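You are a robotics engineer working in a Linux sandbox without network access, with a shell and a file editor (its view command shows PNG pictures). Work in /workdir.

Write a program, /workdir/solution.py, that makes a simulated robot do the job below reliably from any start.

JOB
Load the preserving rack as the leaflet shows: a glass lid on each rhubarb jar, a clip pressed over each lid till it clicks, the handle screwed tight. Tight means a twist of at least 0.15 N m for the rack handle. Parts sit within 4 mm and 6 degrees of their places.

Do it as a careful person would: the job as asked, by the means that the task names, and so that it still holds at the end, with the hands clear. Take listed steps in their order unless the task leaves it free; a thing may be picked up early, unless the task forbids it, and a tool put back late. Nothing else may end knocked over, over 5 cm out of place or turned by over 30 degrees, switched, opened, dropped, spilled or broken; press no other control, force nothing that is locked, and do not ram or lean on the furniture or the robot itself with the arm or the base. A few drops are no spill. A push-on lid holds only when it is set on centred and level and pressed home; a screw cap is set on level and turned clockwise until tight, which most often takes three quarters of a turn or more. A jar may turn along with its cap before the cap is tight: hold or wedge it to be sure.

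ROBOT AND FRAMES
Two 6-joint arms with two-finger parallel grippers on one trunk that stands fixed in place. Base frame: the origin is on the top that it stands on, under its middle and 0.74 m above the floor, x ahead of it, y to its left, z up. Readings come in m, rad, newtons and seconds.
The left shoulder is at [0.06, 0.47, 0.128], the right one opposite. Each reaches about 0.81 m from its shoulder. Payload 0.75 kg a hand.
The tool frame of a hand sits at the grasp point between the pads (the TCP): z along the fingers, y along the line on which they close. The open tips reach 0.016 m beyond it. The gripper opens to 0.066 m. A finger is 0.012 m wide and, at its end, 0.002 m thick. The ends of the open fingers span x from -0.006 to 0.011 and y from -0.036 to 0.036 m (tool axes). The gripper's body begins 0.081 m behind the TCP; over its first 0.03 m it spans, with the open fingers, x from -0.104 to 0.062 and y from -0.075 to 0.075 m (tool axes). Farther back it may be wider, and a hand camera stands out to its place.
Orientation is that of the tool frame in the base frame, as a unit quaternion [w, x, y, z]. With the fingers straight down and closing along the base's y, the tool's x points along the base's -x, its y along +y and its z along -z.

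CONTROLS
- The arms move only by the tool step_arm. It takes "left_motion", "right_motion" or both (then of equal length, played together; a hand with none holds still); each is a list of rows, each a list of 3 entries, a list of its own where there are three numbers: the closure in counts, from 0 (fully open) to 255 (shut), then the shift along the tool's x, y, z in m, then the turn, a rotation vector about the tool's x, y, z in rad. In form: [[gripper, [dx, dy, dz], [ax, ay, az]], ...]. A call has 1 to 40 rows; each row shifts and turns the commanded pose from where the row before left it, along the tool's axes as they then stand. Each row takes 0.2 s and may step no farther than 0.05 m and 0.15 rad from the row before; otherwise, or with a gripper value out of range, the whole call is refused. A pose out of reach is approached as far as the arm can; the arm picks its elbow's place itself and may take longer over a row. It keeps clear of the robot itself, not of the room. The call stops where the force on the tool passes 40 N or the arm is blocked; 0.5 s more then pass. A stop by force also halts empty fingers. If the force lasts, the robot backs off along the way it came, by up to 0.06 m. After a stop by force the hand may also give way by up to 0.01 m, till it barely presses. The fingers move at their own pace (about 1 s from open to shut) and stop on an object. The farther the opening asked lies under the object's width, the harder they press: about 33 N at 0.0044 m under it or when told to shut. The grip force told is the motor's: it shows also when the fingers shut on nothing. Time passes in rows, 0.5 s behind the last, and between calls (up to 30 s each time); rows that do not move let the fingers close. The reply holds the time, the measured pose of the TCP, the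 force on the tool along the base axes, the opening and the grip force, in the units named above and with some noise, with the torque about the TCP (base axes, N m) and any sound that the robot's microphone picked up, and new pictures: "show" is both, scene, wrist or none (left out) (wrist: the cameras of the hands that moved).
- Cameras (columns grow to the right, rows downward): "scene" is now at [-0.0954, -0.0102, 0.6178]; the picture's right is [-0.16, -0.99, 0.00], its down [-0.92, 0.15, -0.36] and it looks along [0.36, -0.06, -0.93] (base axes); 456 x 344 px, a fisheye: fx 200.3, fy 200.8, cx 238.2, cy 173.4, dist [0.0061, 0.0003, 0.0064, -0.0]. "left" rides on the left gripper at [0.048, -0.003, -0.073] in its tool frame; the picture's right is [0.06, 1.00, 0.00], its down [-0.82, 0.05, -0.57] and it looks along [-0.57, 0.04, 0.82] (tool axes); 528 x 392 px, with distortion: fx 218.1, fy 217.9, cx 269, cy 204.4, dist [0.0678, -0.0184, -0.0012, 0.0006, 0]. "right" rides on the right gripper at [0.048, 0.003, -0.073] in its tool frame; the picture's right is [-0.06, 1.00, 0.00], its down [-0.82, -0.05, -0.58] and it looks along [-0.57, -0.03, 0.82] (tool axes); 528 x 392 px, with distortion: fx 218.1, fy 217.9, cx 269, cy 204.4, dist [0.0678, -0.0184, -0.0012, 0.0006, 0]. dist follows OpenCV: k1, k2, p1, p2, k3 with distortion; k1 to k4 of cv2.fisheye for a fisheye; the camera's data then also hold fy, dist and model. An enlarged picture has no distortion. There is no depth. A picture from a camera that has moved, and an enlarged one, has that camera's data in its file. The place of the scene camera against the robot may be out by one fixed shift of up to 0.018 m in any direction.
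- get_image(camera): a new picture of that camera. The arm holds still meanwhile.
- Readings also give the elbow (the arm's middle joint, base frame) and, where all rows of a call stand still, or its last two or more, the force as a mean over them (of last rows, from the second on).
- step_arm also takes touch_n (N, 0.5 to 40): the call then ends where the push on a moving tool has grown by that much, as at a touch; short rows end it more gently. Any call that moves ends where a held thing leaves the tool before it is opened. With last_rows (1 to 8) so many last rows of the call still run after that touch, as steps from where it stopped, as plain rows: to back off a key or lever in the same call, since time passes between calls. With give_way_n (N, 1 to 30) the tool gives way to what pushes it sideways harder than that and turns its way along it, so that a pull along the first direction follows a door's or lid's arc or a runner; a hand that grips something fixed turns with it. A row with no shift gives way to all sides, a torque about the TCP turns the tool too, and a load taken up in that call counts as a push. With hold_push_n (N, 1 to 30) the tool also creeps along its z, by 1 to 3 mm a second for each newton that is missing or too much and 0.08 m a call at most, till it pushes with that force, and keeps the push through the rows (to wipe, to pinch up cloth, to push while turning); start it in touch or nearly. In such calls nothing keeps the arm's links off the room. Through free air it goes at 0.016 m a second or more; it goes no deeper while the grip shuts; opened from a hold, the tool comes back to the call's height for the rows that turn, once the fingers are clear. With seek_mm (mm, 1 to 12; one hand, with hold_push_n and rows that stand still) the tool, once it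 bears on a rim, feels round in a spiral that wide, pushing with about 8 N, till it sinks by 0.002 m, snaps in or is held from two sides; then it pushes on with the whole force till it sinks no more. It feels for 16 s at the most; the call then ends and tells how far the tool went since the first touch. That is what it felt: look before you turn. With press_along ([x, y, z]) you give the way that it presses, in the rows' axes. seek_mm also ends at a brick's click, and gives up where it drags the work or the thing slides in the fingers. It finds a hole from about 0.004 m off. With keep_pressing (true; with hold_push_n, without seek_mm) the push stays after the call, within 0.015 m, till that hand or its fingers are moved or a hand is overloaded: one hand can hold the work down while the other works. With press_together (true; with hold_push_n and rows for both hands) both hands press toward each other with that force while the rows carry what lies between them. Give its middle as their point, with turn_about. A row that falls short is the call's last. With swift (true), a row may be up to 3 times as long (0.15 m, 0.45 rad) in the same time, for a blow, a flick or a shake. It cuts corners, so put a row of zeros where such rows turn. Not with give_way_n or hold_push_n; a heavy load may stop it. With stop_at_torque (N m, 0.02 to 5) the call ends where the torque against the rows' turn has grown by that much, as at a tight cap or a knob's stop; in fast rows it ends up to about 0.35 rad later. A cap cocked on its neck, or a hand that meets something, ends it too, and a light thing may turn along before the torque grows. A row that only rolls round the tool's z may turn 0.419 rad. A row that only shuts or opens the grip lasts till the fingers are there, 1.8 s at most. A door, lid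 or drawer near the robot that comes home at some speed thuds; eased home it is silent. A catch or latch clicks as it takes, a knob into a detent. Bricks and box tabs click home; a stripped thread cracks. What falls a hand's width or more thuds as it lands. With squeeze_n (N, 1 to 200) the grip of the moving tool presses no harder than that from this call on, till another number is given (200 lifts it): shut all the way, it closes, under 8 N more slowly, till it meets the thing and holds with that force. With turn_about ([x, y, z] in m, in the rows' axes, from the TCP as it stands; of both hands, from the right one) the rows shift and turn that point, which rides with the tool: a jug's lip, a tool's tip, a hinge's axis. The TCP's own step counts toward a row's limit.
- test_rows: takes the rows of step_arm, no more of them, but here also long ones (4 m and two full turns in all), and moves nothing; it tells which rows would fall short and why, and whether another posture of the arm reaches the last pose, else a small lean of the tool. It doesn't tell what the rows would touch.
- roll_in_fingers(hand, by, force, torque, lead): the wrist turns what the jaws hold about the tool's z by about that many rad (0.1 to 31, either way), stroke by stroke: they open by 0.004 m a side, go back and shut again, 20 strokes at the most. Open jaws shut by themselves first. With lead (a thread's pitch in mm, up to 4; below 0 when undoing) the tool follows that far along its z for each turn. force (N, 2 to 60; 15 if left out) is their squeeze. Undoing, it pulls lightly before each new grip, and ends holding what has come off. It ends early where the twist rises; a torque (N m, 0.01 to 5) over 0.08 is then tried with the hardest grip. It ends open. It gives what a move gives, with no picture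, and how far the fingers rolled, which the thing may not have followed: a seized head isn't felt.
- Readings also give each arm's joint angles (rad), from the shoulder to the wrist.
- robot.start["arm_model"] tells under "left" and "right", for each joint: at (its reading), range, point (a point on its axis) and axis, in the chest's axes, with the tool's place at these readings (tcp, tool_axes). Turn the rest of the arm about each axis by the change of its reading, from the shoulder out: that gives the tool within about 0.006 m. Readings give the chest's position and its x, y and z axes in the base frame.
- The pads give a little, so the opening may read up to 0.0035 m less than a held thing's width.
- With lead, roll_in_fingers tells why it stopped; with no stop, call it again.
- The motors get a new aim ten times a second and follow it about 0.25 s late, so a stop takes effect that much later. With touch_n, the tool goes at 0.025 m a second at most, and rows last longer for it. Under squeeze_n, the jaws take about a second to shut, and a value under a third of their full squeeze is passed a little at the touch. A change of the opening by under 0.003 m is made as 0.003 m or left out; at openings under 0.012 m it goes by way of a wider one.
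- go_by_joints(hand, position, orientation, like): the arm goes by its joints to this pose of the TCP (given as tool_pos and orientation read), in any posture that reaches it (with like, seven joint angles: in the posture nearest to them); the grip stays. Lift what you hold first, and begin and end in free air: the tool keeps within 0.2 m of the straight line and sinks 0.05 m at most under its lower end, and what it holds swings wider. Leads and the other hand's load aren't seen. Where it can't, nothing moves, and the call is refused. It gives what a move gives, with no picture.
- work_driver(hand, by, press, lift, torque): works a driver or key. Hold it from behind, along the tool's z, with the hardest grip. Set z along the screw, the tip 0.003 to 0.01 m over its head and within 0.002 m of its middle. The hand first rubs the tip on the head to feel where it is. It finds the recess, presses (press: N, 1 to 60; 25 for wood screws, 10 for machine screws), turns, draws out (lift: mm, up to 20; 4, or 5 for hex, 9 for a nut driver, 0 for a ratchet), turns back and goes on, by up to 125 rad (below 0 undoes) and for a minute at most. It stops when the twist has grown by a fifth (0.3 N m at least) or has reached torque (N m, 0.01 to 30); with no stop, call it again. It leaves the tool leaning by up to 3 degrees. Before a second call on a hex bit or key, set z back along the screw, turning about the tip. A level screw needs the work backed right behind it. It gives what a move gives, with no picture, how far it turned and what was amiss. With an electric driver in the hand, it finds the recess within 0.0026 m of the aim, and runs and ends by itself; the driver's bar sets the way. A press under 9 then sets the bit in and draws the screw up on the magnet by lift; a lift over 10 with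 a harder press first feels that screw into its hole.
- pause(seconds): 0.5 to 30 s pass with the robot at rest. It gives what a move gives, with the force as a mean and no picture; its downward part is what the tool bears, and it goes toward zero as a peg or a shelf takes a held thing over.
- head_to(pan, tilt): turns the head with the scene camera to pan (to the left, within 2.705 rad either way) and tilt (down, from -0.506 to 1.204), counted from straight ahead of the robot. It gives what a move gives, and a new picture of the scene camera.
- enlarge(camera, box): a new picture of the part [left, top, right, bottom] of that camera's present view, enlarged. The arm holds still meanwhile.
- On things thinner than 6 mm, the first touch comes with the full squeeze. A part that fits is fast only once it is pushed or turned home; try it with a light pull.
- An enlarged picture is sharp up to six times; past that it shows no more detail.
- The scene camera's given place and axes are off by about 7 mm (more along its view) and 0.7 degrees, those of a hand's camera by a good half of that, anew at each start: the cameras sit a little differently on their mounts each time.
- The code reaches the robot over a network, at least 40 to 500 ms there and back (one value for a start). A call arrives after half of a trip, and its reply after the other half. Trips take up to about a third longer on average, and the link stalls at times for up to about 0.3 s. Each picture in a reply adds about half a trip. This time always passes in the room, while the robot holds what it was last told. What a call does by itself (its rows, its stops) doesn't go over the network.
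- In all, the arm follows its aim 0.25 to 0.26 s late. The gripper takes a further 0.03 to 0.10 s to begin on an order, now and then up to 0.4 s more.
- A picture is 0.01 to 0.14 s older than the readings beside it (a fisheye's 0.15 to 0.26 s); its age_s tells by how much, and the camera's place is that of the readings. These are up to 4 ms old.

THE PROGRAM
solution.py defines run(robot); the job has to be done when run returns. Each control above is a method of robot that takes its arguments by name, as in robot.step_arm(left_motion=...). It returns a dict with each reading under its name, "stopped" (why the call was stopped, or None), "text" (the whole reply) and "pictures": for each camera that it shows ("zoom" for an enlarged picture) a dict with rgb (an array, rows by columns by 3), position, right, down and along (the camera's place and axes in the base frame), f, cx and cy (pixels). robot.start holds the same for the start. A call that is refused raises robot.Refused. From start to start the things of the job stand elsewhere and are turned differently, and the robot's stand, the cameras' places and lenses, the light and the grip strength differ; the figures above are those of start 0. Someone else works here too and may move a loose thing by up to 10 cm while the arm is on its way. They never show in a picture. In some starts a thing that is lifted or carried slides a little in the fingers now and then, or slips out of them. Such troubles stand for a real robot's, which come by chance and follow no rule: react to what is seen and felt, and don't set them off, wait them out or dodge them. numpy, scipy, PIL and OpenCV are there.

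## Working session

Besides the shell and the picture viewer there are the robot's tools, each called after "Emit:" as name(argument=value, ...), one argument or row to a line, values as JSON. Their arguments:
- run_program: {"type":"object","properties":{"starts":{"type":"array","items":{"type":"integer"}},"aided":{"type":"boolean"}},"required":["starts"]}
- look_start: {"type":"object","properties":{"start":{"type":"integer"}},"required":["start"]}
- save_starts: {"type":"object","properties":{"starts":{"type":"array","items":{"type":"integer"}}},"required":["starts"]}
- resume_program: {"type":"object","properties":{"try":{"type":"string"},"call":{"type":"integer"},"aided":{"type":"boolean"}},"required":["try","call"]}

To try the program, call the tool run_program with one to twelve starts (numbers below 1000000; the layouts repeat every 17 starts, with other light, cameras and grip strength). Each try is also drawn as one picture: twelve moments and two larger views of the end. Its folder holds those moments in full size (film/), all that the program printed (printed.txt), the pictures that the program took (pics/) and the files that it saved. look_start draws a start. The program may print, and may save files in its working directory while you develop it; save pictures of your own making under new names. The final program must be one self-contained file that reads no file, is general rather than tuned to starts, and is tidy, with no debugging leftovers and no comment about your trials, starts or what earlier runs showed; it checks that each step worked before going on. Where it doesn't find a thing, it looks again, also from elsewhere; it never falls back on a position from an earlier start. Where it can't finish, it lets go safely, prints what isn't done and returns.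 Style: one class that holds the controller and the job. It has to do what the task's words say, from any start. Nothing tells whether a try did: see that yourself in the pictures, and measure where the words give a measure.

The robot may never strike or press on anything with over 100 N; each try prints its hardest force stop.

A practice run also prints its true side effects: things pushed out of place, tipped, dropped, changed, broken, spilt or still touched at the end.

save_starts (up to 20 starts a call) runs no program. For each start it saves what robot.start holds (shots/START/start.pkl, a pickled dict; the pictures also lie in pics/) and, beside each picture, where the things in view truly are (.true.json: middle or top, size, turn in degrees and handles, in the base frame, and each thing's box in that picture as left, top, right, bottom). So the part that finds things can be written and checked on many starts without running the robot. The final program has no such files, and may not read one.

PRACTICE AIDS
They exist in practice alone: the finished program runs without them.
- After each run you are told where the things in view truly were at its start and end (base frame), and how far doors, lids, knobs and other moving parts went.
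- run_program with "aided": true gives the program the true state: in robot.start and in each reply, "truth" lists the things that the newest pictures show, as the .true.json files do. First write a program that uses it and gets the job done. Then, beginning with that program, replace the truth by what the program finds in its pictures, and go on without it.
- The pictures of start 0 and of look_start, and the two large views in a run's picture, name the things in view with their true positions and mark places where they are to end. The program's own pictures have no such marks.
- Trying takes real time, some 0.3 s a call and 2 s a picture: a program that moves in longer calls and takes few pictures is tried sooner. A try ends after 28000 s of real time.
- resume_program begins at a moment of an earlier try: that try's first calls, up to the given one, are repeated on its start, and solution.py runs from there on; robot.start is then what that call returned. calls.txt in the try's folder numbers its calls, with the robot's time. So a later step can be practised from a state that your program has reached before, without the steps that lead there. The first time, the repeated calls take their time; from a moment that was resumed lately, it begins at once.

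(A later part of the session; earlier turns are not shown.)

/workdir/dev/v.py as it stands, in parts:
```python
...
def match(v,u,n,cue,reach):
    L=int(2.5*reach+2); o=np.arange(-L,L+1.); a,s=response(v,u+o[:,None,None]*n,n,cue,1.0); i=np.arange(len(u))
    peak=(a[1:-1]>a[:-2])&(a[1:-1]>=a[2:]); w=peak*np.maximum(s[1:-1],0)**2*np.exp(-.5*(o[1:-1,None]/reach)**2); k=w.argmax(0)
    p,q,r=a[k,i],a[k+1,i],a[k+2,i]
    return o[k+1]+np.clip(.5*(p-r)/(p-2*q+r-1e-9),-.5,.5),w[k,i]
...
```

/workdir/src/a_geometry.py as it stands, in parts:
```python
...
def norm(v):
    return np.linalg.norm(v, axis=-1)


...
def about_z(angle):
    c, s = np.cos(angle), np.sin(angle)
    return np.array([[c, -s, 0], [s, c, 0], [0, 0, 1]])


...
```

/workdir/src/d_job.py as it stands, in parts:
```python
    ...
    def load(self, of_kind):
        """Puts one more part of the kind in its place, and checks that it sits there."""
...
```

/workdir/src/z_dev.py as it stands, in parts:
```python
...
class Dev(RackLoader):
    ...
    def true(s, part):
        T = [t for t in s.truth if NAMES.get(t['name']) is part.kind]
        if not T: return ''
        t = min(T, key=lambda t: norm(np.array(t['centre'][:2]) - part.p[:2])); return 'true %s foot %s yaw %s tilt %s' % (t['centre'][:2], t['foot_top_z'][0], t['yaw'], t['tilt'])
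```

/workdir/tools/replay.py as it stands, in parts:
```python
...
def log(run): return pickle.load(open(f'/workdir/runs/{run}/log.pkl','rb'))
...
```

```bash
cd /workdir; cat src/d_job.py
```

```text
    # ------------------------------------------------------------ picking up and putting down

    @staticmethod
    def grasp_point(part, R):
        return part.p + UP * part.kind.grip - R[:, 2] * part.kind.depth

    def grasp_axes(self, arm, part):
        """The least leaning way to take the part that is in reach and clear of its neighbours, and its cost."""
        toward, obstacles = bearing(arm.name, part.p), self.obstacles(but=part)
        if part.kind is CLIP:
            headings = yaw_of(part.R) + np.array([-np.pi / 2, np.pi / 2])
        else:
            headings = toward + np.radians(np.arange(-90, 91, 15))
        lift = 0.06 if part.kind is HANDLE else 0.025
        options = [(np.inf, hand_axes(toward))]
        for heading in headings:
            for lean in np.radians(np.arange(0, 73, 2.5)):
                R = hand_axes(heading, lean)
                p = self.grasp_point(part, R)
                if in_reach(arm.name, p, R) and in_reach(arm.name, p + lift * UP, R):
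                    jam = self.intrusion(p + gripper_points(FULL_OPENING) @ R.T, obstacles, 0.006) + 0.004
                    options.append((lean + 0.15 * abs(wrap(heading - toward)) + 60 * max(jam, 0), R))
                    break
        return min(options, key=lambda option: option[0])

    def reach_for(self, arm, part):
        """Brings the open fingers round the part, looking twice on the way."""
        of_kind = part.kind
        above = of_kind.height - of_kind.grip + 0.024 - of_kind.depth
        cost, R = self.grasp_axes(arm, part)
        if cost == np.inf:
            raise RuntimeError(f"the {of_kind.name} is out of reach")
        self.travel(arm, self.grasp_point(part, R) - R[:, 2] * (above + 0.04), R)
        self.locate(arm, self.hand_view(arm), [part], part.p + UP * of_kind.mark, 0.026, SURE)
        R = self.grasp_axes(arm, part)[1]
        self.glide(arm, [(self.grasp_point(part, R) - R[:, 2] * above, R)], 0.015)
        self.locate(arm, self.hand_view(arm), [part], part.p + UP * of_kind.mark, 0.006, SURE)
        if of_kind is CLIP:
            self.grip(arm, 0.036)
        R = self.grasp_axes(arm, part)[1]
        pads, goal = UP * of_kind.depth, part.p + UP * of_kind.grip
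        self.glide(arm, [(self.grasp_point(part, R) - R[:, 2] * above * 0.7, R)], 0.008)
        self.steer(arm, pads, goal - R[:, 2] * above * 0.7, 0.001, 0.004)
        self.steer(arm, pads, goal, 0.001, 0.0012)

    def shut_on(self, arm, part):
        self.grip(arm, 0)
        self.note("grip", part.kind.name, round(self.opening(arm), 4), np.degrees(tilt_of(-self.pose(arm)[1])).round())
        if abs(self.opening(arm) - part.kind.width) > min(0.005, part.kind.width / 2):
            raise RuntimeError(f"the fingers missed the {part.kind.name}")

    def pick(self, arm, part):
        self.reach_for(arm, part)
        p, R = self.pose(arm)
        self.shut_on(arm, part)
        slide = R[:, 1] * (R[:, 1] @ (p - part.p - UP * part.kind.grip))
        arm.held, part.grasp = part, (R.T @ (part.p + slide - p), R.T @ part.R)
        if part.kind is not HANDLE and norm((part.p - self.rack.p)[:2]) > 0.12:
            self.vacated.append(part.p)
        self.shift(arm, UP * (0.052 if part.kind is HANDLE else 0.016), 0.006)
        self.locate_held(arm, self.hand_view(arm))

    def let_go(self, arm):
        """Opens the fingers and draws them back."""
        narrow = self.opening(arm) < 0.04
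        if arm.held:
            self.carried(arm).R = about_z(yaw_of(arm.held.R))
        arm.held = None
        self.grip(arm, self.opening(arm) + 0.017 if narrow else FULL_OPENING)
        p, R = self.pose(arm)
        clear = [(p - 0.045 * R[:, 2], R)]
        self.glide(arm, clear, 0.01)
        if not arm.aim_known:
            self.fix_aim(arm)
            self.glide(arm, clear, 0.01)
        if narrow:
            self.grip(arm, FULL_OPENING)

    @staticmethod
    def holding_pose(arm, foot, yaw):
        """The pose of the tool that has the held part upright at that place."""
        p, R = arm.held.grasp
        R = about_z(yaw) @ R.T
        return foot - R @ p, R

    def placing_yaw(self, arm, foot, hover, yaws=None):
        """The turn of the held part with which the hand has most room and ease at that place."""
        obstacles, options = self.obstacles(), []
        for yaw in np.radians(np.arange(0, 360, 10)) if yaws is None else yaws:
            p, R = self.holding_pose(arm, foot, yaw)
            jam = self.intrusion(p + gripper_points(FULL_OPENING)[4:] @ R.T, obstacles, 0.006) + 0.006
            twist = wrap(heading_of(R) - bearing(arm.name, foot))
            wrist_straight = max(0.45 - joints_for(arm.name, p, R)[4], 0)
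            far = sum(not in_reach(arm.name, p + height * UP, R) for height in (0, hover))
            options.append((abs(twist) + 200 * max(jam, 0) + 4 * wrist_straight + 10 * far, yaw))
        return min(options)[1]

    def lower(self, arm, z, doubt, least_step=0.0025):
        """Lowers the held part in steps until it bears on something; returns how far over z that is.

        Within `doubt` of z the steps are small, and it goes no farther than that under z.
        """
        p, R = self.pose(arm)
        over = self.carried(arm).p[2] - z
        while over > -doubt:
            step = np.clip(over - doubt, least_step, 0.008)
            p = p - step * UP
            self.glide(arm, [(p, R)], 0.004, learn=False)
            before, over = over, self.carried(arm).p[2] - z
            if before - over < 0.3 * step and self.pose(arm)[0][2] - p[2] > 0.0025:
                break
        self.note("lowered", round(over * 1e3, 1))
        return over

    def free_spots(self, part):
        """Places on the part's own board from which others have been taken."""
        others = self.obstacles(but=part)
        return [spot for spot in self.vacated if np.all(norm(others[:, :2] - spot[:2]) > others[:, 2] + 0.045)]

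    def put_down(self, arm, spot):
        self.travel(arm, *self.holding_pose(arm, spot + 0.02 * UP, self.placing_yaw(arm, spot, 0.02)))
        self.locate_held(arm, self.hand_view(arm))
        self.lower(arm, spot[2], 0.012)
        self.let_go(arm)

    def bring_near(self, part):
        """Moves a part that is too far for the left hand's upright grasp to a nearer place."""
        spots = [spot for spot in self.free_spots(part) if norm(spot - part.p) < 0.3 and
                 norm(spot - SHOULDER["left"]) < norm(part.p - SHOULDER["left"]) - 0.02]
        if spots:
            arm = min((self.left, self.right), key=lambda arm: self.grasp_axes(arm, part)[0])
            if arm is self.right:
                self.rest(self.left)
            self.pick(arm, part)
            self.put_down(arm, min(spots, key=lambda spot: norm(spot - SHOULDER["left"])))
            if arm is self.right:
                self.rest(arm)

    def take(self, of_kind):
        """Picks up the handiest loose part of the kind with the left hand."""
        parts = [part for part in self.loose if part.kind is of_kind]
        if not parts:
            raise RuntimeError(f"no {of_kind.name} is in sight")
        part = min(parts, key=lambda part: self.grasp_axes(self.left, part)[0] + norm(part.p - SHOULDER["left"]))
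        if self.grasp_axes(self.left, part)[0] > of_kind.lean:
            self.bring_near(part)
        self.pick(self.left, part)

    # ------------------------------------------------------------ loading the rack

    def on_rack(self, point):
        return self.rack.p + self.rack.R @ point

    def seat(self, slot, of_kind):
        """Where the foot of the slot's next part belongs."""
        middle = slot.parts[-1].p if slot.parts else self.on_rack(slot.point)
        return middle * FLAT + UP * (self.rack.p[2] + of_kind.seat + 0.0015)

    def look_at_rack(self, point=np.zeros(3)):
        arm = self.left
        height = max(part.p[2] + part.kind.height for part in self.assembly()) + 0.09
        heading = bearing(arm.name, self.on_rack(point))
        self.travel(arm, self.on_rack(point) + about_z(heading) @ [-0.02, 0, height], hand_axes(heading, 0.1))
        view = self.hand_view(arm)
        self.locate_rack(view, point + CUP_RIM * UP, 0.03)
        return view

    def seat_yaws(self, of_kind):
        """Clips lie along the rack; the handle is held so that the camera sees between the jars to its foot."""
        if of_kind is CLIP:
            return yaw_of(self.rack.R) + np.array([0, np.pi])
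        if of_kind is HANDLE:
            return yaw_of(self.rack.R) - heading_of(self.left.held.grasp[1].T) + np.arange(4) * np.pi / 2

    def hover(self, slot):
        """Brings the held part just over its seat, looking at both."""
        arm, part = self.left, self.left.held
        of_kind = part.kind
        heights = (0.1, 0.05, 0.015, 0.004) if of_kind is HANDLE else (0.022, 0.016, 0.005)

        def over_seat(height):
            return self.seat(slot, of_kind) + UP * (of_kind.entry + height)

        for _ in range(TRIES):
            yaw = self.placing_yaw(arm, self.seat(slot, of_kind), of_kind.entry + heights[0], self.seat_yaws(of_kind))
            self.travel(arm, *self.holding_pose(arm, over_seat(heights[0]), yaw))
            yaw -= yaw_of(self.rack.R)
            for height in heights[1:]:
                view = self.hand_view(arm)
                self.locate_held(arm, view)
                self.locate_rack(view, slot.point + UP * (of_kind.seat + of_kind.entry), 0.012 if height == heights[1] else 0)
                if norm((self.carried(arm).p - over_seat(0))[:2]) > 0.02:
                    break
                self.glide(arm, [self.holding_pose(arm, over_seat(height), yaw + yaw_of(self.rack.R))], 0.006)
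                self.steer(arm, part.grasp[0], over_seat(height))
            else:
                return
        raise RuntimeError("the rack does not stay in its place")

    def press_clip(self):
        arm = self.left
        for force in (14, 22, 30):
            if not self.clicked:
                self.play(arm, self.still(arm, 10), hold_push_n=force, press_along=(self.pose(arm)[1].T @ -UP).tolist())
                self.lose_aim(arm)
                self.note("pressed", force, self.clicked)
        return self.clicked

    def find_stud(self):
        """Sinks the handle's foot onto the stud; tells whether it is on.

        The pictures leave the distance along the line of sight in doubt.  A touch on the stud, off its
        middle, settles that and gives the height under which the foot can only have sunk.
        """
        arm, handle = self.left, self.left.held
        top = self.seat(self.stud, HANDLE) + UP * HANDLE.entry
        sight = top - self.hand_view(arm).eye
        level = about_z(np.arctan2(sight[1], sight[0]))
        self.steer(arm, handle.grasp[0], top + level @ [0.0045, 0, 0.005])
        over = self.lower(arm, top[2], 0.006, 0.0015)
        self.note("down", self.stud)
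        if abs(over) > 0.006:
            return False
        top = top + sight * over / sight[2]
        for along, across in (0, 0), (-1, 0), (1, 0), (0, 1), (0, -1), (-2, 0), (-1, 1), (-1, -1), (1, 1), (1, -1), (2, 0):
            self.shift(arm, 0.007 * UP, 0.004)
            self.steer(arm, handle.grasp[0], top + level @ [0.0016 * along, 0.0016 * across, 0.003], 0.0006, 0.0012)
            self.note("over", self.stud)
            self.lower(arm, top[2] - HANDLE.entry, 0.008, 0.0015)
            self.play(arm, self.still(arm, 5))
            sunk = self.carried(arm).p[2] < top[2] - 0.0024
            self.locate_held(arm, self.hand_view(arm))
            self.note("down", self.stud)
            if sunk and -0.007 < self.carried(arm).p[2] - top[2] < -0.002:
                return True
        return False

    def set_home(self, slot):
        """Brings the hovering part onto its seat; tells whether it got there."""
        of_kind = self.left.held.kind
        if of_kind is HANDLE:
            return self.find_stud()
        over = self.lower(self.left, self.seat(slot, of_kind)[2], 0.005)
        return over < max(0.0035, of_kind.entry / 2.5) and (of_kind is not CLIP or self.press_clip())

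    def put(self, slot):
        """Puts the held part on its seat and lets go."""
        arm, of_kind = self.left, self.left.held.kind
        slot.tried, self.clicked = True, False
        for _ in range(TRIES):
            self.hover(slot)
            self.note("over", slot)
            if self.set_home(slot):
                return self.let_go(arm)
            self.shift(arm, UP * (of_kind.entry + 0.012), 0.006)
        raise RuntimeError(f"the {of_kind.name} does not go home")

    def inspect(self, view, slot, part):
        """Looks for the part about the slot's seat; tells whether it is there, and whether it sits right.

        A picture tells little along the line of sight, so the part is taken to lie as near to the
        seat's height as that line allows.  A clip sits right if it has clicked.
        """
        part.p = self.seat(slot, part.kind)
        mark = part.p + UP * part.kind.mark
        shift, spin, quality = self.fit(view, [part], mark, 0.01, 0.06)
        sight = mark - view.eye
        offset = shift - sight * (shift[2] - np.clip(shift[2], -0.002, 0.002)) / sight[2]
        there = quality > part.kind.sure and shift[2] > -0.007
        right = there and norm(offset[:2]) < 0.0045 and shift[2] < 0.008 and tilt_of(spin) < 0.1
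        if part.kind is CLIP:
            right = self.clicked
        if there:
            part.p, part.R = part.p + (np.clip(offset, -0.002, 0.002) if right else shift), about_z(yaw_of(spin)) @ part.R
        self.note("inspect", part, shift * 1e3, offset * 1e3, np.degrees([tilt_of(spin), wrap(yaw_of(part.R) - yaw_of(self.rack.R), np.pi)]), round(quality, 2))
        return there, right

    def load(self, of_kind):
        """Puts one more part of the kind in its place, and checks that it sits there."""
        arm = self.left
        if of_kind is HANDLE:
            slot = self.stud
        else:
            source = np.mean([part.p for part in self.loose if part.kind is of_kind] or [self.rack.p], axis=0)
            slot = max(self.cups, key=lambda cup: (-len(cup.parts), cup.tried, norm(self.on_rack(cup.point) - source)))
        part, there, right = new_part(of_kind, self.seat(slot, of_kind), yaw_of(self.rack.R)), False, False
        if slot.tried:
            there, right = self.inspect(self.look_at_rack(slot.point), slot, part)
        if not right:
            if there:
                self.loose.append(part)
                self.pick(arm, part)
            else:
                self.take(of_kind)
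            part = arm.held
            self.put(slot)
            view = self.hand_view(arm)
            self.locate_rack(view, slot.point + UP * of_kind.seat, 0)
            if not self.inspect(view, slot, part)[1] and not self.inspect(self.look_at_rack(slot.point), slot, part)[1]:
                raise RuntimeError(f"the {of_kind.name} does not sit right")
        self.loose, slot.tried = without(self.loose, [part]), False
        slot.parts.append(part)

    def screw_handle(self):
        """Turns the handle clockwise, stroke by stroke, until it is tight."""
        arm, (handle,) = self.left, self.stud.parts
        R = hand_axes(bearing(arm.name, handle.p))
        self.travel(arm, self.grasp_point(handle, R) + 0.045 * UP, R)
        self.locate_rack(self.hand_view(arm), UP * HANDLE.grip, 0.01)
        knob = self.on_rack(UP * (HANDLE.seat + HANDLE.grip))
        self.glide(arm, [(knob + 0.03 * UP, R)], 0.008)
        self.steer(arm, np.zeros(3), knob + 0.03 * UP)
        self.steer(arm, np.zeros(3), knob)
        twists = [0.0]
        for _ in range(9):
            self.grip(arm, 0.05)
            self.roll(arm, -2.6 - self.read_joints(arm)[5])
            self.shut_on(arm, handle)
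            while self.read_joints(arm)[5] < 2.45:
                step = np.clip(TIGHT + 0.03 - twists[-1], 0.07, 0.25)
                self.roll(arm, step)
                self.screwed += step
                twists.append(self.twist(arm))
                self.note("screw", round(self.screwed, 2), round(self.twist(arm), 3), self.pose(arm)[0] * 1e3, self.now["left_ft_force"])
                if twists[-1] >= TIGHT or min(twists[-5:]) >= FIRM:
                    self.let_go(arm)
                    if self.screwed < THREAD:
                        raise RuntimeError("the handle jams before it is down")
                    self.look_at_rack()
                    return
        raise RuntimeError("the handle does not get tight")

    # ------------------------------------------------------------ the leaflet

    def find_leaflet(self):
        """Finds the leaflet, which may stand tipped back, round where it was last."""
        middle = self.leaflet.p * FLAT if self.leaflet else np.array([0.25, 0.3, 0.0])
        for aside, tilt in (0, 1.1), (0.5, 1.2), (-0.5, 0.95):
            view, found = self.face(0.65 * np.arctan2(middle[1], middle[0]) + aside, tilt), []
            for tip in 0, -0.17:
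                guess = SimpleNamespace(kind=LEAFLET, p=middle + 0.015 * UP, R=turn([tip, 0, 0]))
                for _, (leaflet,) in sightings(view, [guess], grid(0.24, 0.015), np.radians(np.arange(-12, 97, 6)), count=4):
                    for _ in range(3):
                        shift, spin, quality = track(view, visible_edges(view.eye, [leaflet], []), leaflet.p,
                                                     [0.02] * 3 + [0.07, 0.03, 0.05], axes=leaflet.R)
                        leaflet.p, leaflet.R = leaflet.p + shift, spin @ leaflet.R
                    found.append((quality, leaflet))
            quality, leaflet = best_of(found)
            self.note("leaflet", view, quality, leaflet)
            if quality > SURE:
                if tilt_of(leaflet.R) < 0.06:
                    leaflet.R = about_z(yaw_of(leaflet.R))
                drop = UP * (0.096 * np.sin(tilt_of(leaflet.R)) - leaflet.p[2])
                leaflet.p = leaflet.p + drop
                if not self.leaflet:
                    self.scene_shift, self.leaflet_home = drop, ((leaflet.p + 0.13 * leaflet.R[:, 2]) * FLAT, about_z(yaw_of(leaflet.R)))
                if not self.leaflet or norm(leaflet.p - self.leaflet.p) > 0.03:
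                    self.leaflet = leaflet
                return
        raise RuntimeError("the leaflet is not in sight")

    def follow_lane(self, arm, p, R, height):
        """Takes the hand along the lane to where it holds the leaflet at that pose, or to a height above that."""
        self.fix_aim(arm)
        start, end = self.pose(arm)[0][0] + 0.02, p[0]
        stops = [stop for stop in LANE if min(start, end) + 0.02 < stop[0][0] < max(start, end) - 0.02]
        stops = stops[::1 if start > end else -1] + [(p, R)]
        if arm.held:
            stops = [self.clear_place(*pose) for leg in zip([(arm.held.p * FLAT, about_z(yaw_of(arm.held.R)))] + stops, stops)
                     for pose in between(*leg, 0.04, 0.15)]
        poses = [(foot + axes @ RIDGE_GRASP + height * UP, axes @ RIDGE_AXES) for foot, axes in stops]
        if not arm.held:
            poses = [(np.maximum(place, [-1, -1, poses[-1][0][2]]), axes) for place, axes in self.raised_path(arm, poses)] + poses[-1:]
        self.glide(arm, poses, 0.022, learn=False)

    def move_leaflet(self, p, R):
        """Carries the leaflet by its ridge to that pose."""
        arm, leaflet = self.left, self.leaflet
        grasp = leaflet.p + leaflet.R @ RIDGE_GRASP, leaflet.R @ RIDGE_AXES
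        self.follow_lane(arm, leaflet.p - 0.06 * grasp[1][:, 2], leaflet.R, 0)
        self.glide(arm, [grasp], 0.012, learn=False)
        self.shut_on(arm, leaflet)
        arm.held, leaflet.grasp = leaflet, (-RIDGE_AXES.T @ RIDGE_GRASP, RIDGE_AXES.T)
        self.shift(arm, 0.036 * UP, learn=False)
        self.follow_lane(arm, p, R, 0.04)
        self.lower(arm, 0.002, 0.004)
        self.let_go(arm)
        self.shift(arm, 0.03 * UP, learn=False)

    def park_leaflet(self):
        self.find_leaflet()
        self.move_leaflet(*LANE[-1])
        self.rest(self.left)

    def clear_place(self, p, R):
        """The pose nearest to the given one at which the leaflet's foot is clear of everything."""
        obstacles = np.vstack([self.obstacles(but=self.leaflet), [*SHOULDER["left"][:2], 0.07, 0], [0, 0, 0.05, 0]])
        options = []
        for angle in 0, -0.15, 0.15, -0.3, 0.3:
            axes, places = about_z(angle) @ R, p + grid(0.15, 0.005)
            local = (obstacles[:, :2] - places[:, None, :2]) @ axes[:2, :2]
            room = (norm(np.maximum(np.abs(local) - [0.21, 0.096], 0)) - obstacles[:, 2]).min(1)
            cost = norm(places - p) + 0.06 * abs(angle) + 10 * np.maximum(0.012 - room, 0)
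            options.append((-cost.min(), (places[cost.argmin()], axes)))
        return best_of(options)[1]

    def return_leaflet(self):
        p, R = self.clear_place(*self.leaflet_home)
        self.note("place", (p - self.leaflet_home[0]) * 1e3, np.degrees(yaw_of(R) - yaw_of(self.leaflet_home[1])))
        self.find_leaflet()
        if norm(self.leaflet.p - p) > 0.025:
            self.move_leaflet(p, R)
            self.find_leaflet()
        if norm(self.leaflet.p - p) > 0.025:
            raise RuntimeError("the leaflet is not back in its place")

    # ------------------------------------------------------------ the order of the steps

    def get_ready(self):
        for arm in self.left, self.right:
            self.fix_aim(arm)
            self.find_lens(arm)
        self.rest(self.right)
        p, R = self.pose(self.left)
        self.glide(self.left, [(p * FLAT + 0.34 * UP, R)])

    def take_stock(self):
        """Surveys the table, and corrects that by how far off the hand finds the rack to be."""
        self.survey()
        seen = self.rack.p
        self.look_at_rack()
        self.find_lens(self.left)
        self.look_at_rack()
        self.note("error", (self.rack.p - seen) * 1e3)
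        if norm(self.rack.p - seen) < 0.04:
            self.scene_shift = self.scene_shift + self.rack.p - seen
            for part in self.loose:
                part.p = part.p + (self.rack.p - seen) * FLAT

    def free_hands(self):
        """Sets down what is held and takes the hands up, open."""
        for arm in self.left, self.right:
            if arm.held and arm.held.kind is not LEAFLET:
                self.shift(arm, 0.015 * UP, learn=False)
                spots = self.free_spots(arm.held)
                self.put_down(arm, min(spots or self.vacated, key=lambda spot: norm(spot - arm.held.p)))
            elif arm.held:
                self.lower(arm, 0.002, 0.004)
                self.let_go(arm)
            elif arm.jaws != OPEN or not arm.aim_known:
                self.let_go(arm)

    def withdraw(self):
        self.free_hands()
        self.rest(self.right)
        self.rest(self.left)

    def start_afresh(self):
        self.withdraw()
        self.take_stock()

    def attempt(self, step, recover):
        """Tries the step until it works, recovering between the tries; tells whether it did."""
        for count in range(TRIES):
            try:
                if count:
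                    recover()
                step()
                return True
            except (RuntimeError, self.robot.Refused) as trouble:
                print(f"At {self.now['time_s']:.0f} s: {trouble}.")
                self.note("trouble", trouble)
        return False

    def run(self):
        steps = [("finding the parts", self.take_stock)]
        steps += [(f"{of_kind.name} {number}", partial(self.load, of_kind)) for of_kind in (JAR, LID, CLIP) for number in (1, 2, 3, 4)]
        steps += [("setting the handle on", partial(self.load, HANDLE)), ("screwing the handle tight", self.screw_handle)]
        if self.attempt(self.get_ready, self.free_hands) and self.attempt(self.park_leaflet, self.withdraw):
            while steps and self.attempt(steps[0][1], self.start_afresh):
                self.note("done", steps[0][0])
                steps.pop(0)
        undone = [name for name, _ in steps]
        self.attempt(self.withdraw, self.free_hands)
        if self.leaflet and not self.attempt(self.return_leaflet, self.withdraw):
            undone.append("putting the leaflet back")
            self.attempt(self.free_hands, self.free_hands)
        print("Not done: " + ", ".join(undone) + "." if undone else "The rack is loaded and its handle is tight.")
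```

```bash
cd /workdir; cat src/z_dev.py; cat mk.sh; ls tools; cat tools/replay.py; ls runs | tail -30; ls runs/024_start46 | head -80
```

```text
import pickle, time, re, base64, zlib, io, traceback
np.set_printoptions(precision=1, suppress=True, linewidth=200)
NAMES = {'rhubarb jar': JAR, 'glass lid': LID, 'spring clip': CLIP, 'rack handle': HANDLE, 'preserving rack': RACK, 'preserving rack leaflet': LEAFLET}
KINDS = {k.name: k for k in list(globals().values()) if isinstance(k, SimpleNamespace) and hasattr(k, 'solids')}
def dumps(o):
    f = io.BytesIO(); P = type('P', (pickle.Pickler,), {'persistent_id': lambda s, x: x.name if isinstance(x, SimpleNamespace) and hasattr(x, 'solids') else None}); P(f).dump(o); return base64.b64encode(zlib.compress(f.getvalue())).decode()
def loads(b): return type('U', (pickle.Unpickler,), {'persistent_load': lambda s, n: KINDS[n]})(io.BytesIO(zlib.decompress(base64.b64decode(b)))).load()
def draw(view, edges, scale=2):
    im = cv2.resize(((view.rgb[:, :, ::-1] / 255.) ** .75 * 255).astype(np.uint8), None, fx=scale, fy=scale, interpolation=cv2.INTER_CUBIC)
    u, _, ok = edge_pixels(view, edges[:, :3], edges[:, 3:6])
    for q, c in zip(u[ok], edges[ok, 6]): cv2.circle(im, tuple(int(z) for z in (q + .5) * scale), 1, [(0, 255, 255), (255, 0, 0), (0, 255, 0)][int(c)], -1)
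    return im
class Dev(RackLoader):
    def __init__(s, robot):
        super().__init__(robot); s.log = []; s.marks = {}; s.text = open('notes.txt', 'w'); s.truth = robot.start.get('truth') or []; s.fits = []; s.last = None
    def call(s, control, **k):
        r = super().call(control, **k)
        if r.get('truth'): s.truth = r['truth']
        s.log.append((control, k, {a: b for a, b in r.items() if a != 'pictures'}, {c: {a: b for a, b in p.items() if a != 'rgb'} for c, p in r.get('pictures', {}).items()}))
        if r.get('stopped'): s.say('STOPPED', r['stopped'])
        for line in r['text'].split('\n'):
            if not re.match(r'(left|right)_|time_s|chest|head pan|(left|right) joints allow|taken|stops so far|stopped|[\d.]+ times', line): s.say('TEXT', line[:400])
        return r
    def say(s, *a): print(len(s.log), *a, file=s.text, flush=True)
    def glide(s, arm, poses, *a, **k):
        p0 = s.pose(arm)[0]; super().glide(arm, poses, *a, **k); p, R = s.pose(arm); B = about_z(bearing(arm.name, p)).T
        s.say('  glide', arm.name[0], B @ (poses[-1][0] - p0) * 1e3, 'err', B @ (p - poses[-1][0]) * 1e3, 'trim', arm.trim * 1e3, 'F', np.array(s.now[arm.name + '_ft_force']))
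    def note(s, what, *a):
        if what in ('locate', 'held'):
            view, edges, parts, shift, spin, q = a
            s.say(what, parts[0].kind.name, 'shift', shift * 1e3, 'turn', np.degrees(turn_of(spin)), 'q %.2f' % q, 'skew', np.degrees(turn_of(s.left.skew)))
            cv2.imwrite('v%03d_%s_%s.jpg' % (len(s.log), what, parts[0].kind.name), draw(view, edges), [1, 80])
            s.fits.append((len(s.log), what, view.eye.copy(), view.axes.copy(), [(p.kind.name, p.p.copy(), p.R.copy()) for p in parts], [(p.kind.name, p.p.copy(), p.R.copy()) for p in s.parts()], shift, spin, q, s.pose(s.left)))
            if parts[0].kind is CLIP and view.hidden.any() and view.dist is not None and q > .2:
                arm = s.right if s.right.held else s.left
                if norm(view.eye - s.pose(arm)[0]) < .12:
                    z = s.hand_view(arm, parts[0].p + shift * (what == 'locate') + UP * .022, view); s.fits.append((len(s.log), 'zoom' + what, z.eye.copy(), z.axes.copy()) + s.fits[-1][4:])
        elif what == 'leaflet':
            view, q, P = a; s.say('leaflet q %.2f' % q, P.p * 1e3, np.degrees([yaw_of(P.R), tilt_of(P.R)]), s.true(P))
            cv2.imwrite('v%03d_leaflet.jpg' % len(s.log), draw(view, visible_edges(view.eye, [P], [])), [1, 80])
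        elif what == 'found': s.say('  found', a[1].kind.name, '%.2f' % a[0], a[1].p * 1e3)
        elif what in ('over', 'down'):
            arm = s.left; part = s.carried(arm)
            if part.kind is HANDLE:
                w = s.hand_view(arm); z = s.hand_view(arm, part.p, w); s.fits.append((len(s.log), 'zoom', z.eye.copy(), z.axes.copy(), [('handle', part.p.copy(), part.R.copy())], [(p.kind.name, p.p.copy(), p.R.copy()) for p in s.parts()], 0, 0, 0, s.pose(arm))); s.say('TRUE', s.true(part), s.true(s.rack))
            s.say(what, part.kind.name, (part.p - s.seat(a[0], part.kind)) * 1e3, 'tilt %.1f' % np.degrees(tilt_of(part.R)))
        elif what == 'inspect': s.say('inspect', a[0].kind.name, *a[1:], s.true(a[0]))
        elif what == 'done': s.play(s.left, s.still(s.left)); s.say('DONE', a[0], 't %.0f' % s.now['time_s']); s.mark(a[0])
        elif what == 'trouble': s.say('TROUBLE', a[0], [f.name for f in traceback.extract_tb(a[0].__traceback__)][1:])
        else: s.say(what, *a)
    def save(s): pickle.dump(s.log, open('log.pkl', 'wb')); pickle.dump(s.marks, open('marks.pkl', 'wb')); pickle.dump(s.fits, open('fits.pkl', 'wb'))
    def mark(s, name):
        s.marks[name] = (len(s.log), dumps({k: v for k, v in s.__dict__.items() if k not in ('robot', 'now', 'log', 'text', 'marks', 'truth', 'fits')}))
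    def restore(s, blob): s.__dict__.update(loads(blob))
    def true(s, part):
        T = [t for t in s.truth if NAMES.get(t['name']) is part.kind]
        if not T: return ''
        t = min(T, key=lambda t: norm(np.array(t['centre'][:2]) - part.p[:2])); return 'true %s foot %s yaw %s tilt %s' % (t['centre'][:2], t['foot_top_z'][0], t['yaw'], t['tilt'])
#!/bin/sh
cd /workdir/src && cat a_geometry.py b_vision.py c_control.py d_job.py z_dev.py "$@" > ../solution.py && cd .. && python3 -c "import solution"
arm.py
blob.py
cam.py
fake.py
falsepos.py
fit.py
held.py
j.py
jl.py
kin.py
mont.py
n.sh
plot.py
replay.py
runs.py
sub.py
sum.sh
"""rebuild the views of a run: View(run, call) -> view, tool pose, opening"""
import sys,pickle,json,cv2,os,numpy as np
sys.path.insert(0,'/workdir'); import solution as S
from functools import lru_cache
@lru_cache(None)
def log(run): return pickle.load(open(f'/workdir/runs/{run}/log.pkl','rb'))
@lru_cache(None)
def fits(run): return pickle.load(open(f'/workdir/runs/{run}/fits.pkl','rb'))
@lru_cache(None)
def files(run):
    fs=sorted(f for f in os.listdir(f'/workdir/runs/{run}/pics') if f.endswith('png') and not f.startswith('000')); out={}; k=0
    for i,e in enumerate(log(run)):
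        for c in e[3]: out[i+1]=fs[k]; k+=1
    return out
def opening(run,call,hand='left'):
    return next(e[2][hand+'_opening'] for e in log(run)[:call][::-1] if hand+'_opening' in e[2])
def view(run,fit):
    call=fit[0]; (cam,pic),=log(run)[call-1][3].items()
    v=S.make_view(dict(pic,rgb=cv2.imread(f'/workdir/runs/{run}/pics/'+files(run)[call])[:,:,::-1])); v.eye,v.axes=fit[2].copy(),fit[3].copy(); v.cam=cam
    return v
def mask(v,p,R,w,corners):
    v.hidden[:]=0
    for side in(-1,1):
        rim=np.linspace(corners,np.roll(corners,-1,0),6).reshape(-1,3)*[1,side,1]
        cv2.fillConvexPoly(v.hidden,cv2.convexHull(S.project(v,rim@R.T+p).astype(np.int32)),1)
def old(w): return np.array([[0.01, w - 0.002, 0.019], [-0.006, w - 0.002, 0.019], [-0.03, w + 0.002, -0.05],[0.02, w + 0.004, -0.06], [0.03, w + 0.05, -0.055], [0.022, w + 0.026, -0.02]])
def part(t):
    from types import SimpleNamespace as N
    return N(kind=S.KINDS[t[0]],p=t[1].copy(),R=t[2].copy())
def new(w): return np.array([[0.009, w - 0.0015, 0.018], [-0.005, w - 0.0015, 0.018], [-0.03, w + 0.003, -0.05], [0.024, w + 0.004, -0.05], [0.026, w + 0.04, -0.055], [0.009, w + 0.004, 0.018]])
018_start3
019_start3
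020_start12
020_start17
020_start19
020_start24
020_start25
020_start32
020_start5
020_start9
021_start3
022_start19
022_start24
022_start28
022_start3
023_start34
023_start37
023_start38
023_start39
023_start40
024_start43
024_start44
024_start45
024_start46
024_start47
024_start49
024_start51
024_start54
024_start55
024_start56
calls.txt
film
film.png
fits.pkl
log.pkl
marks.pkl
notes.txt
pics
printed.txt
solution.py
v008_leaflet.jpg
v042_locate_rack.jpg
v045_locate_rack.jpg
v048_locate_jar.jpg
v050_locate_jar.jpg
v055_held_jar.jpg
v057_held_jar.jpg
v057_locate_rack.jpg
v060_held_jar.jpg
v060_locate_rack.jpg
v072_locate_jar.jpg
v072_locate_rack.jpg
v075_locate_jar.jpg
v077_locate_jar.jpg
v084_held_jar.jpg
v086_held_jar.jpg
v086_locate_rack.jpg
v088_held_jar.jpg
v088_locate_rack.jpg
v098_locate_jar.jpg
v098_locate_rack.jpg
v102_locate_jar.jpg
v104_locate_jar.jpg
v109_held_jar.jpg
v111_held_jar.jpg
v121_locate_jar.jpg
v123_locate_jar.jpg
v130_held_jar.jpg
v132_held_jar.jpg
v132_locate_rack.jpg
v140_held_jar.jpg
v140_locate_rack.jpg
v153_locate_jar.jpg
v153_locate_rack.jpg
v157_locate_jar.jpg
v159_locate_jar.jpg
v164_held_jar.jpg
v166_held_jar.jpg
v176_locate_jar.jpg
v178_locate_jar.jpg
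v185_held_jar.jpg
v187_held_jar.jpg
v187_locate_rack.jpg
v189_held_jar.jpg
v189_locate_rack.jpg
v200_locate_jar.jpg
v200_locate_rack.jpg
v203_locate_lid.jpg
v205_locate_lid.jpg
v211_held_lid.jpg
v213_held_lid.jpg
v213_locate_rack.jpg
v215_held_lid.jpg
v215_locate_rack.jpg
v224_locate_lid.jpg
v224_locate_rack.jpg
v227_locate_lid.jpg
v229_locate_lid.jpg
v234_held_lid.jpg
v236_held_lid.jpg
v236_locate_rack.jpg
v238_held_lid.jpg
v238_locate_rack.jpg
v247_locate_lid.jpg
v247_locate_rack.jpg
v250_locate_lid.jpg
v252_locate_lid.jpg
v257_held_lid.jpg
v259_held_lid.jpg
v259_locate_rack.jpg
```

View /workdir/runs/024_start46/v008_leaflet.jpg

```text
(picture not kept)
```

```bash
cd /workdir; head -40 runs/024_start46/notes.txt | cut -c1-200; grep -n -E "leaflet|place|lowered" runs/024_start46/notes.txt | tail -12 | cut -c1-220; python3 - <<'E'
import sys; sys.path.insert(0,'tools')
import replay as r
L=r.log('024_start46')
last=None
for i,e in enumerate(L):
    for t in e[2].get('truth') or []:
        if 'leaflet' in t['name']:
            k=(tuple(t['centre']),t['yaw'],t['tilt'])
            if k!=last and (i<45 or i>len(L)-40): print(i+1,e[0],k)
            last=k
E
```

```text
2 lens 0.41 [0.1 1.8 2.4]
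4 lens 0.52 [-2.3  0.5  3.3]
5   glide r [  71.1 -450.1   22.1] err [ 0.9  0.1 -0.9] trim [ 2.3 -2.9 -0.1 -4.   3.   2.3] F [-8.5  1.1 -5.7]
6   glide l [ 0.   0.  93.1] err [ 0.5 -0.3 -1.5] trim [ 0.8  0.4 -5.9  0.   5.5  0.8] F [ -9.9   7.  -10.4]
8 leaflet q 0.42 [184.6 220.9  31.3] [42.4  0.7] true [0.191, 0.243] foot 0.0 yaw 42.0 tilt 0
9   glide l [ -48.4 -228.7  -35.2] err [-0.3 -0.6 -0.3] trim [ 0.1  0.  -0.4  0.   0.4  0.1] F [-1.4 -5.   6.7]
10   glide l [ 24.4  21.3 -50.6] err [0.1 0.1 0.1] trim [ 0.1  0.  -0.4  0.   0.4  0.1] F [-2.3 -0.1  5.1]
11 grip leaflet 0.0025 32.0
12   glide l [ 0.  0. 36.] err [-0.7 -0.3 -3.2] trim [ 0.1  0.  -0.4  0.   0.4  0.1] F [  0.2   6.4 -10.6]
13   glide l [ 328.4 -214.     8.9] err [ 1.  -0.7 -3.8] trim [ 0.1  0.  -0.4  0.   0.4  0.1] F [ 12.6   7.5 -11.4]
14   glide l [ 0.  0. -8.] err [ 0.8  0.2 -2.1] trim [ 0.1  0.  -0.4  0.   0.4  0.1] F [-14.9  -7.6   4.5]
15   glide l [-0.8 -0.2 -5.9] err [ 1.2 -1.  -3.7] trim [ 0.1  0.  -0.4  0.   0.4  0.1] F [-16.2  -7.8   4.2]
16   glide l [-1.2  1.  -4.3] err [ 1.6 -0.6 -3.6] trim [ 0.1  0.  -0.4  0.   0.4  0.1] F [-14.9  -8.6   3.9]
17   glide l [-1.6  0.6  1.1] err [ 1.1 -0.3 -2.9] trim [ 0.1  0.  -0.4  0.   0.4  0.1] F [-13.7  -9.1   4.1]
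18   glide l [-1.1  0.3  0.4] err [ 1.  -0.4 -3.1] trim [ 0.1  0.  -0.4  0.   0.4  0.1] F [-15.6  -9.3   2.9]
19   glide l [-1.   0.4  0.6] err [ 1.5 -0.3 -3. ] trim [ 0.1  0.  -0.4  0.   0.4  0.1] F [-14.6  -8.5   3.5]
20   glide l [-1.5  0.3  0.5] err [ 0.8 -0.1 -2.2] trim [ 0.1  0.  -0.4  0.   0.4  0.1] F [-14.5  -6.6   5.3]
21   glide l [-0.8  0.1 -0.3] err [ 0.8 -0.2 -0.7] trim [ 0.1  0.  -0.4  0.   0.4  0.1] F [-14.7  -7.7   5. ]
22   glide l [-0.8  0.2 -1.8] err [-0.3 -0.7  1. ] trim [ 0.1  0.  -0.4  0.   0.4  0.1] F [-14.3  -7.7   6.8]
22 lowered -4.0
24   glide l [  4.9 -23.1  38.3] err [ 0.6 -0.2 -0.7] trim [-1.2 -4.5  4.9  2.8 -2.9 -1.3] F [14.3  7.  -8.5]
26   glide l [ 0.  0. 30.] err [-0.   0.6 -0.8] trim [-1.2 -4.5  4.9  2.8 -2.9 -1.3] F [ 16.2   7.7 -11.5]
27   glide l [ 55.2 397.1  14.7] err [-0.3  0.4  0.6] trim [-0.  -0.3 -0.   0.2  0.2 -0. ] F [-3.8 -3.5  6.7]
29   glide l [229.4 157.3 -93.4] err [-0.4  1.1 -1.4] trim [-3.7 -0.2 -4.8  0.2  2.8 -7.7] F [-9.9 -0.3 -6.6]
40   found lid 0.52 [512.8 170.1   7.1]
40   found clip 0.52 [675.7 270.6   8.3]
40   found clip 0.52 [590.7 353.5   7.7]
40   found lid 0.50 [564.3 241.1   8.8]
40   found clip 0.49 [719.9 229.9   7.5]
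40   found lid 0.48 [633.2 178.5   6.7]
40   found lid 0.47 [579.2 107.    7.2]
40   found handle 0.47 [  57.9 -167.8    8.8]
40   found clip 0.46 [631.5 311.2   9.4]
40   found jar 0.40 [ 218.1 -233.4    6.1]
40   found jar 0.40 [242.8 -79.    3.4]
40   found jar 0.40 [ 302.9 -166.9    6.2]
40   found jar 0.38 [ 160.3 -134.3    6.1]
40 survey 0.39 [342.6  86.2  -6.8] {'jar': 0, 'lid': 0, 'clip': 0, 'handle': 0}
41   glide l [ 279.1 -243.  -135.6] err [-1.1  1.3 -0.9] trim [-2.2 -2.  -0.4 -2.  -4.8 -2.7] F [-6.8 10.1 -2.4]
42 locate rack shift [20.4 24.3  3.2] turn [ 2.3 -0.1 -2.3] q 0.41 skew [0. 0. 0.]
517:462 lowered -1.7
546:493 lowered 1.6
580:531 lowered 1.9
612:565 lowered -0.5
653:600 lowered 0.4
672:618 lowered -0.7
801:756 place [0. 0. 0.] 0.0
802:758 leaflet q 0.59 [-166.2  160.3   -3.3] [32.8  1.1] 
805:762 grip leaflet 0.0025 32.0
813:769 lowered 11.6
816:775 leaflet q 0.26 [160.7 200.2  38.9] [44.7  1.7] true [0.156, 0.205] foot 0.0 yaw 44.0 tilt 7
817:777 leaflet q 0.37 [164.7 196.1  36.4] [44.2  6.1] true [0.156, 0.205] foot 0.0 yaw 44.0 tilt 7
1 go_by_joints ((0.191, 0.243, 0.133), 42.0, 0)
11 step_arm ((0.194, 0.241, 0.134), 44.0, 0)
12 step_arm ((0.193, 0.243, 0.167), 45.0, 1)
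13 step_arm ((-0.199, 0.161, 0.172), 33.0, 2)
14 step_arm ((-0.2, 0.161, 0.162), 33.0, 2)
15 step_arm ((-0.2, 0.162, 0.152), 33.0, 2)
16 step_arm ((-0.201, 0.162, 0.144), 33.0, 2)
17 step_arm ((-0.2, 0.162, 0.142), 33.0, 2)
18 step_arm ((-0.2, 0.162, 0.14), 33.0, 2)
19 step_arm ((-0.2, 0.162, 0.137), 33.0, 2)
20 step_arm ((-0.199, 0.162, 0.136), 33.0, 2)
21 step_arm ((-0.199, 0.161, 0.135), 33.0, 1)
22 step_arm ((-0.198, 0.161, 0.134), 33.0, 1)
23 step_arm ((-0.2, 0.163, 0.133), 33.0, 0)
762 step_arm ((-0.193, 0.154, 0.138), 35.0, 1)
763 step_arm ((-0.194, 0.15, 0.172), 35.0, 1)
764 step_arm ((0.158, 0.212, 0.177), 44.0, 2)
765 step_arm ((0.157, 0.21, 0.172), 44.0, 3)
766 step_arm ((0.156, 0.208, 0.166), 45.0, 4)
767 step_arm ((0.156, 0.206, 0.16), 44.0, 5)
768 step_arm ((0.156, 0.205, 0.155), 44.0, 6)
769 step_arm ((0.156, 0.204, 0.155), 44.0, 6)
770 step_arm ((0.156, 0.205, 0.156), 44.0, 7)
771 step_arm ((0.156, 0.205, 0.156), 44.0, 6)
772 step_arm ((0.156, 0.205, 0.156), 44.0, 7)
```

```bash
cd /workdir; ls shots | tr '\n' ' '; python3 - <<'E'
import sys,json,glob,pickle,numpy as np; sys.path.insert(0,'tools')
import replay as r, solution as S
rows={}
for f in glob.glob('shots/*/pics/000_scene.true.json'):
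    st=int(f.split('/')[1]); T=json.load(open(f)); T=T if isinstance(T,list) else T.get('things',T)
    for t in T:
        if 'leaflet' in t['name']: rows[st]=t
for f in glob.glob('runs/02[0-4]*/log.pkl'):
    run=f.split('/')[1]; st=int(run.split('start')[1])
    for e in r.log(run)[:8]:
        for t in e[2].get('truth') or []:
            if 'leaflet' in t['name']: rows.setdefault(st,t)
for st in sorted(rows,key=lambda s:(s%17,s)):
    t=rows[st]; p=np.array(t['centre'][:2]); R=S.about_z(np.radians(t['yaw']))[:2,:2]
    def room(c): return np.linalg.norm(np.maximum(np.abs((np.array(c)-p)@R)-[.21,.096],0))
    print(st%17,st,t['centre'],t['yaw'],t['tilt'],'mast %.0f arm %.0f'%(room([0,0])*1e3,room([.06,.47])*1e3))
E
```

```text
0 10 12 15 16 17 19 20 21 22 24 25 27 28 29 3 30 31 32 4 5 9 0 0 [0.14, 0.256, 0.133] 48.0 0 mast 74 arm 107
0 17 [0.14, 0.256, 0.133] 48.0 0 mast 74 arm 107
0 34 [0.14, 0.256, 0.133] 48.0 0 mast 74 arm 107
0 51 [0.143, 0.255, 0.133] 47.0 0 mast 74 arm 111
2 19 [0.225, 0.237, 0.148] 59.0 10 mast 109 arm 165
3 3 [0.257, 0.342, 0.133] 37.0 0 mast 202 arm 125
3 20 [0.257, 0.342, 0.133] 37.0 0 mast 202 arm 125
3 37 [0.257, 0.342, 0.133] 37.0 0 mast 202 arm 125
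3 54 [0.257, 0.342, 0.133] 37.0 0 mast 202 arm 125
4 4 [0.183, 0.263, 0.133] 43.0 0 mast 103 arm 139
4 21 [0.183, 0.263, 0.133] 43.0 0 mast 103 arm 139
4 38 [0.183, 0.263, 0.133] 43.0 0 mast 103 arm 139
4 55 [0.183, 0.263, 0.133] 43.0 0 mast 103 arm 139
5 5 [0.274, 0.355, 0.133] 47.0 0 mast 236 arm 139
5 22 [0.275, 0.355, 0.133] 47.0 0 mast 237 arm 140
5 39 [0.274, 0.355, 0.133] 47.0 0 mast 236 arm 139
5 56 [0.275, 0.353, 0.133] 47.0 0 mast 236 arm 141
6 40 [0.22, 0.337, 0.133] 45.0 0 mast 184 arm 111
7 24 [0.184, 0.303, 0.133] 35.0 0 mast 124 arm 112
8 25 [0.214, 0.274, 0.137] 62.0 1 mast 132 arm 132
9 9 [0.223, 0.294, 0.133] 54.0 0 mast 159 arm 139
9 43 [0.216, 0.298, 0.136] 58.0 2 mast 157 arm 127
10 10 [0.264, 0.341, 0.133] 44.0 0 mast 217 arm 139
10 27 [0.264, 0.341, 0.133] 44.0 0 mast 217 arm 139
10 44 [0.264, 0.341, 0.133] 44.0 0 mast 217 arm 139
11 28 [0.196, 0.294, 0.133] 40.0 0 mast 129 arm 126
11 45 [0.2, 0.292, 0.133] 39.0 0 mast 129 arm 130
12 12 [0.191, 0.243, 0.133] 42.0 0 mast 95 arm 160
12 29 [0.191, 0.243, 0.133] 42.0 0 mast 95 arm 160
12 46 [0.191, 0.243, 0.133] 42.0 0 mast 95 arm 160
13 30 [0.135, 0.248, 0.133] 40.0 0 mast 53 arm 122
13 47 [0.135, 0.248, 0.133] 40.0 0 mast 53 arm 122
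14 31 [0.28, 0.356, 0.133] 42.0 0 mast 236 arm 136
15 15 [0.153, 0.251, 0.133] 47.0 0 mast 78 arm 121
15 32 [0.149, 0.252, 0.133] 48.0 0 mast 77 arm 116
15 49 [0.148, 0.252, 0.133] 48.0 0 mast 76 arm 115
16 16 [0.156, 0.267, 0.133] 45.0 0 mast 89 arm 115
```

```bash
cd /workdir; python3 - <<'E'
import re,glob,numpy as np
np.set_printoptions(precision=0,suppress=True)
def nums(s): return np.array([float(x) for x in re.findall(r'-?\d+\.?\d*',s)])
for f in sorted(glob.glob('runs/02[0-4]*/notes.txt')):
    T=open(f).read().split('\n')
    L=[l for l in T if ' leaflet q' in l]; E=[l for l in T if re.match(r'\d+ error',l)]
    if not L or not E or 'true' not in L[0]: continue
    a=nums(L[0].split('q')[1]); e=nums(E[0])[1:]
    fit=a[1:4]; true=a[6:8]*1e3
    R=np.array([[np.cos(np.radians(a[4])),np.sin(np.radians(a[4]))],[-np.sin(np.radians(a[4])),np.cos(np.radians(a[4]))]])
    s='%s q%.2f z%3.0f raw(along,across) %s  corrected %s yaw %.1f'%(f.split('/')[1],a[0],fit[2],R@(fit[:2]-true),R@(fit[:2]+e[:2]-true),a[4]-a[9])
    for l in L[1:]:
        b=nums(l.split('q')[1]); s+=' | %s'%(b[1:4])
        if 'true' in l: s+=' moved %s'%(R@(b[6:8]*1e3-true))
    print(s)
E
```

```text
023_start34 q0.48 z 12 raw(along,across) [-2. 18.]  corrected [ 1. -3.] yaw 0.0 | [-216.  139.    9.] | [339. 102.  23.] moved [  -4. -130.] | [348.  95.  25.] moved [  -4. -130.] | [-104.  479.    7.] moved [  -4. -130.] | [338. 103.  24.] moved [  -4. -130.] | [347.  95.  26.] moved [  -4. -130.] | [-104.  480.    7.] moved [  -4. -130.] | [347.  96.  16.] moved [  -4. -130.] | [347.  96.  26.] moved [  -4. -130.] | [-104.  481.    8.] moved [  -4. -130.]
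023_start37 q0.52 z 17 raw(along,across) [10.  3.]  corrected [7. 4.] yaw -0.1 | [-249.  140.    8.]
023_start38 q0.38 z  8 raw(along,across) [3. 5.]  corrected [-0. -6.] yaw -0.1 | [-203.  149.   13.] | [-207.  166.   13.] | [171. 280.  19.] moved [ 8. 26.]
023_start39 q0.44 z 24 raw(along,across) [-10.  -6.]  corrected [12. -4.] yaw -1.5 | [-213.  160.   14.]
023_start40 q0.46 z 31 raw(along,across) [-16.  10.]  corrected [ 3. -8.] yaw 0.2 | [-182.  141.   11.] | [-182.  141.   11.]
024_start43 q0.49 z 18 raw(along,across) [-6. -0.]  corrected [13. -3.] yaw 0.1 | [-216.  154.    6.] | [209. 313.  17.] moved [-2.  6.]
024_start44 q0.38 z 20 raw(along,across) [14.  2.]  corrected [-2. -5.] yaw -0.5 | [-212.  149.   -4.] | [262. 344.   6.] moved [1. 9.]
024_start45 q0.45 z 21 raw(along,across) [-18.   4.]  corrected [ 4. -4.] yaw 0.8 | [-193.  149.   10.] | [187. 297.  15.] moved [ 0. 14.]
024_start46 q0.42 z 31 raw(along,across) [-20. -12.]  corrected [10. -8.] yaw 0.4 | [-166.  160.   -3.] | [161. 200.  39.] moved [-51.  -4.] | [165. 196.  36.] moved [-51.  -4.]
024_start47 q0.47 z 24 raw(along,across) [13. -7.]  corrected [10. -2.] yaw -0.6 | [-223.  145.   -1.] | [140. 243.   6.] moved [-6. -6.]
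024_start49 q0.44 z 12 raw(along,across) [1. 5.]  corrected [ 8. -6.] yaw -0.5 | [-201.  154.    3.] | [149. 258.  13.] moved [0. 4.]
024_start51 q0.48 z  9 raw(along,across) [ -3. -14.]  corrected [ 6. -2.] yaw -0.2 | [-211.  167.   -4.] | [146. 257.   5.] moved [-5. -1.]
024_start54 q0.47 z 15 raw(along,across) [ 4. -2.]  corrected [3. 2.] yaw 0.0 | [-224.  117.   -5.] | [258. 343.   4.] moved [-2. -2.]
024_start55 q0.46 z  8 raw(along,across) [ 9. -7.]  corrected [-1. -5.] yaw -0.5 | [-209.  149.   -0.] | [181. 265.   6.] moved [-0.  8.]
024_start56 q0.47 z 28 raw(along,across) [ 6. -8.]  corrected [ 8. -2.] yaw -0.7 | [-211.  138.    1.] | [-211.  138.    1.] | [-211.  139.    1.] | [-211.  139.    1.]
```

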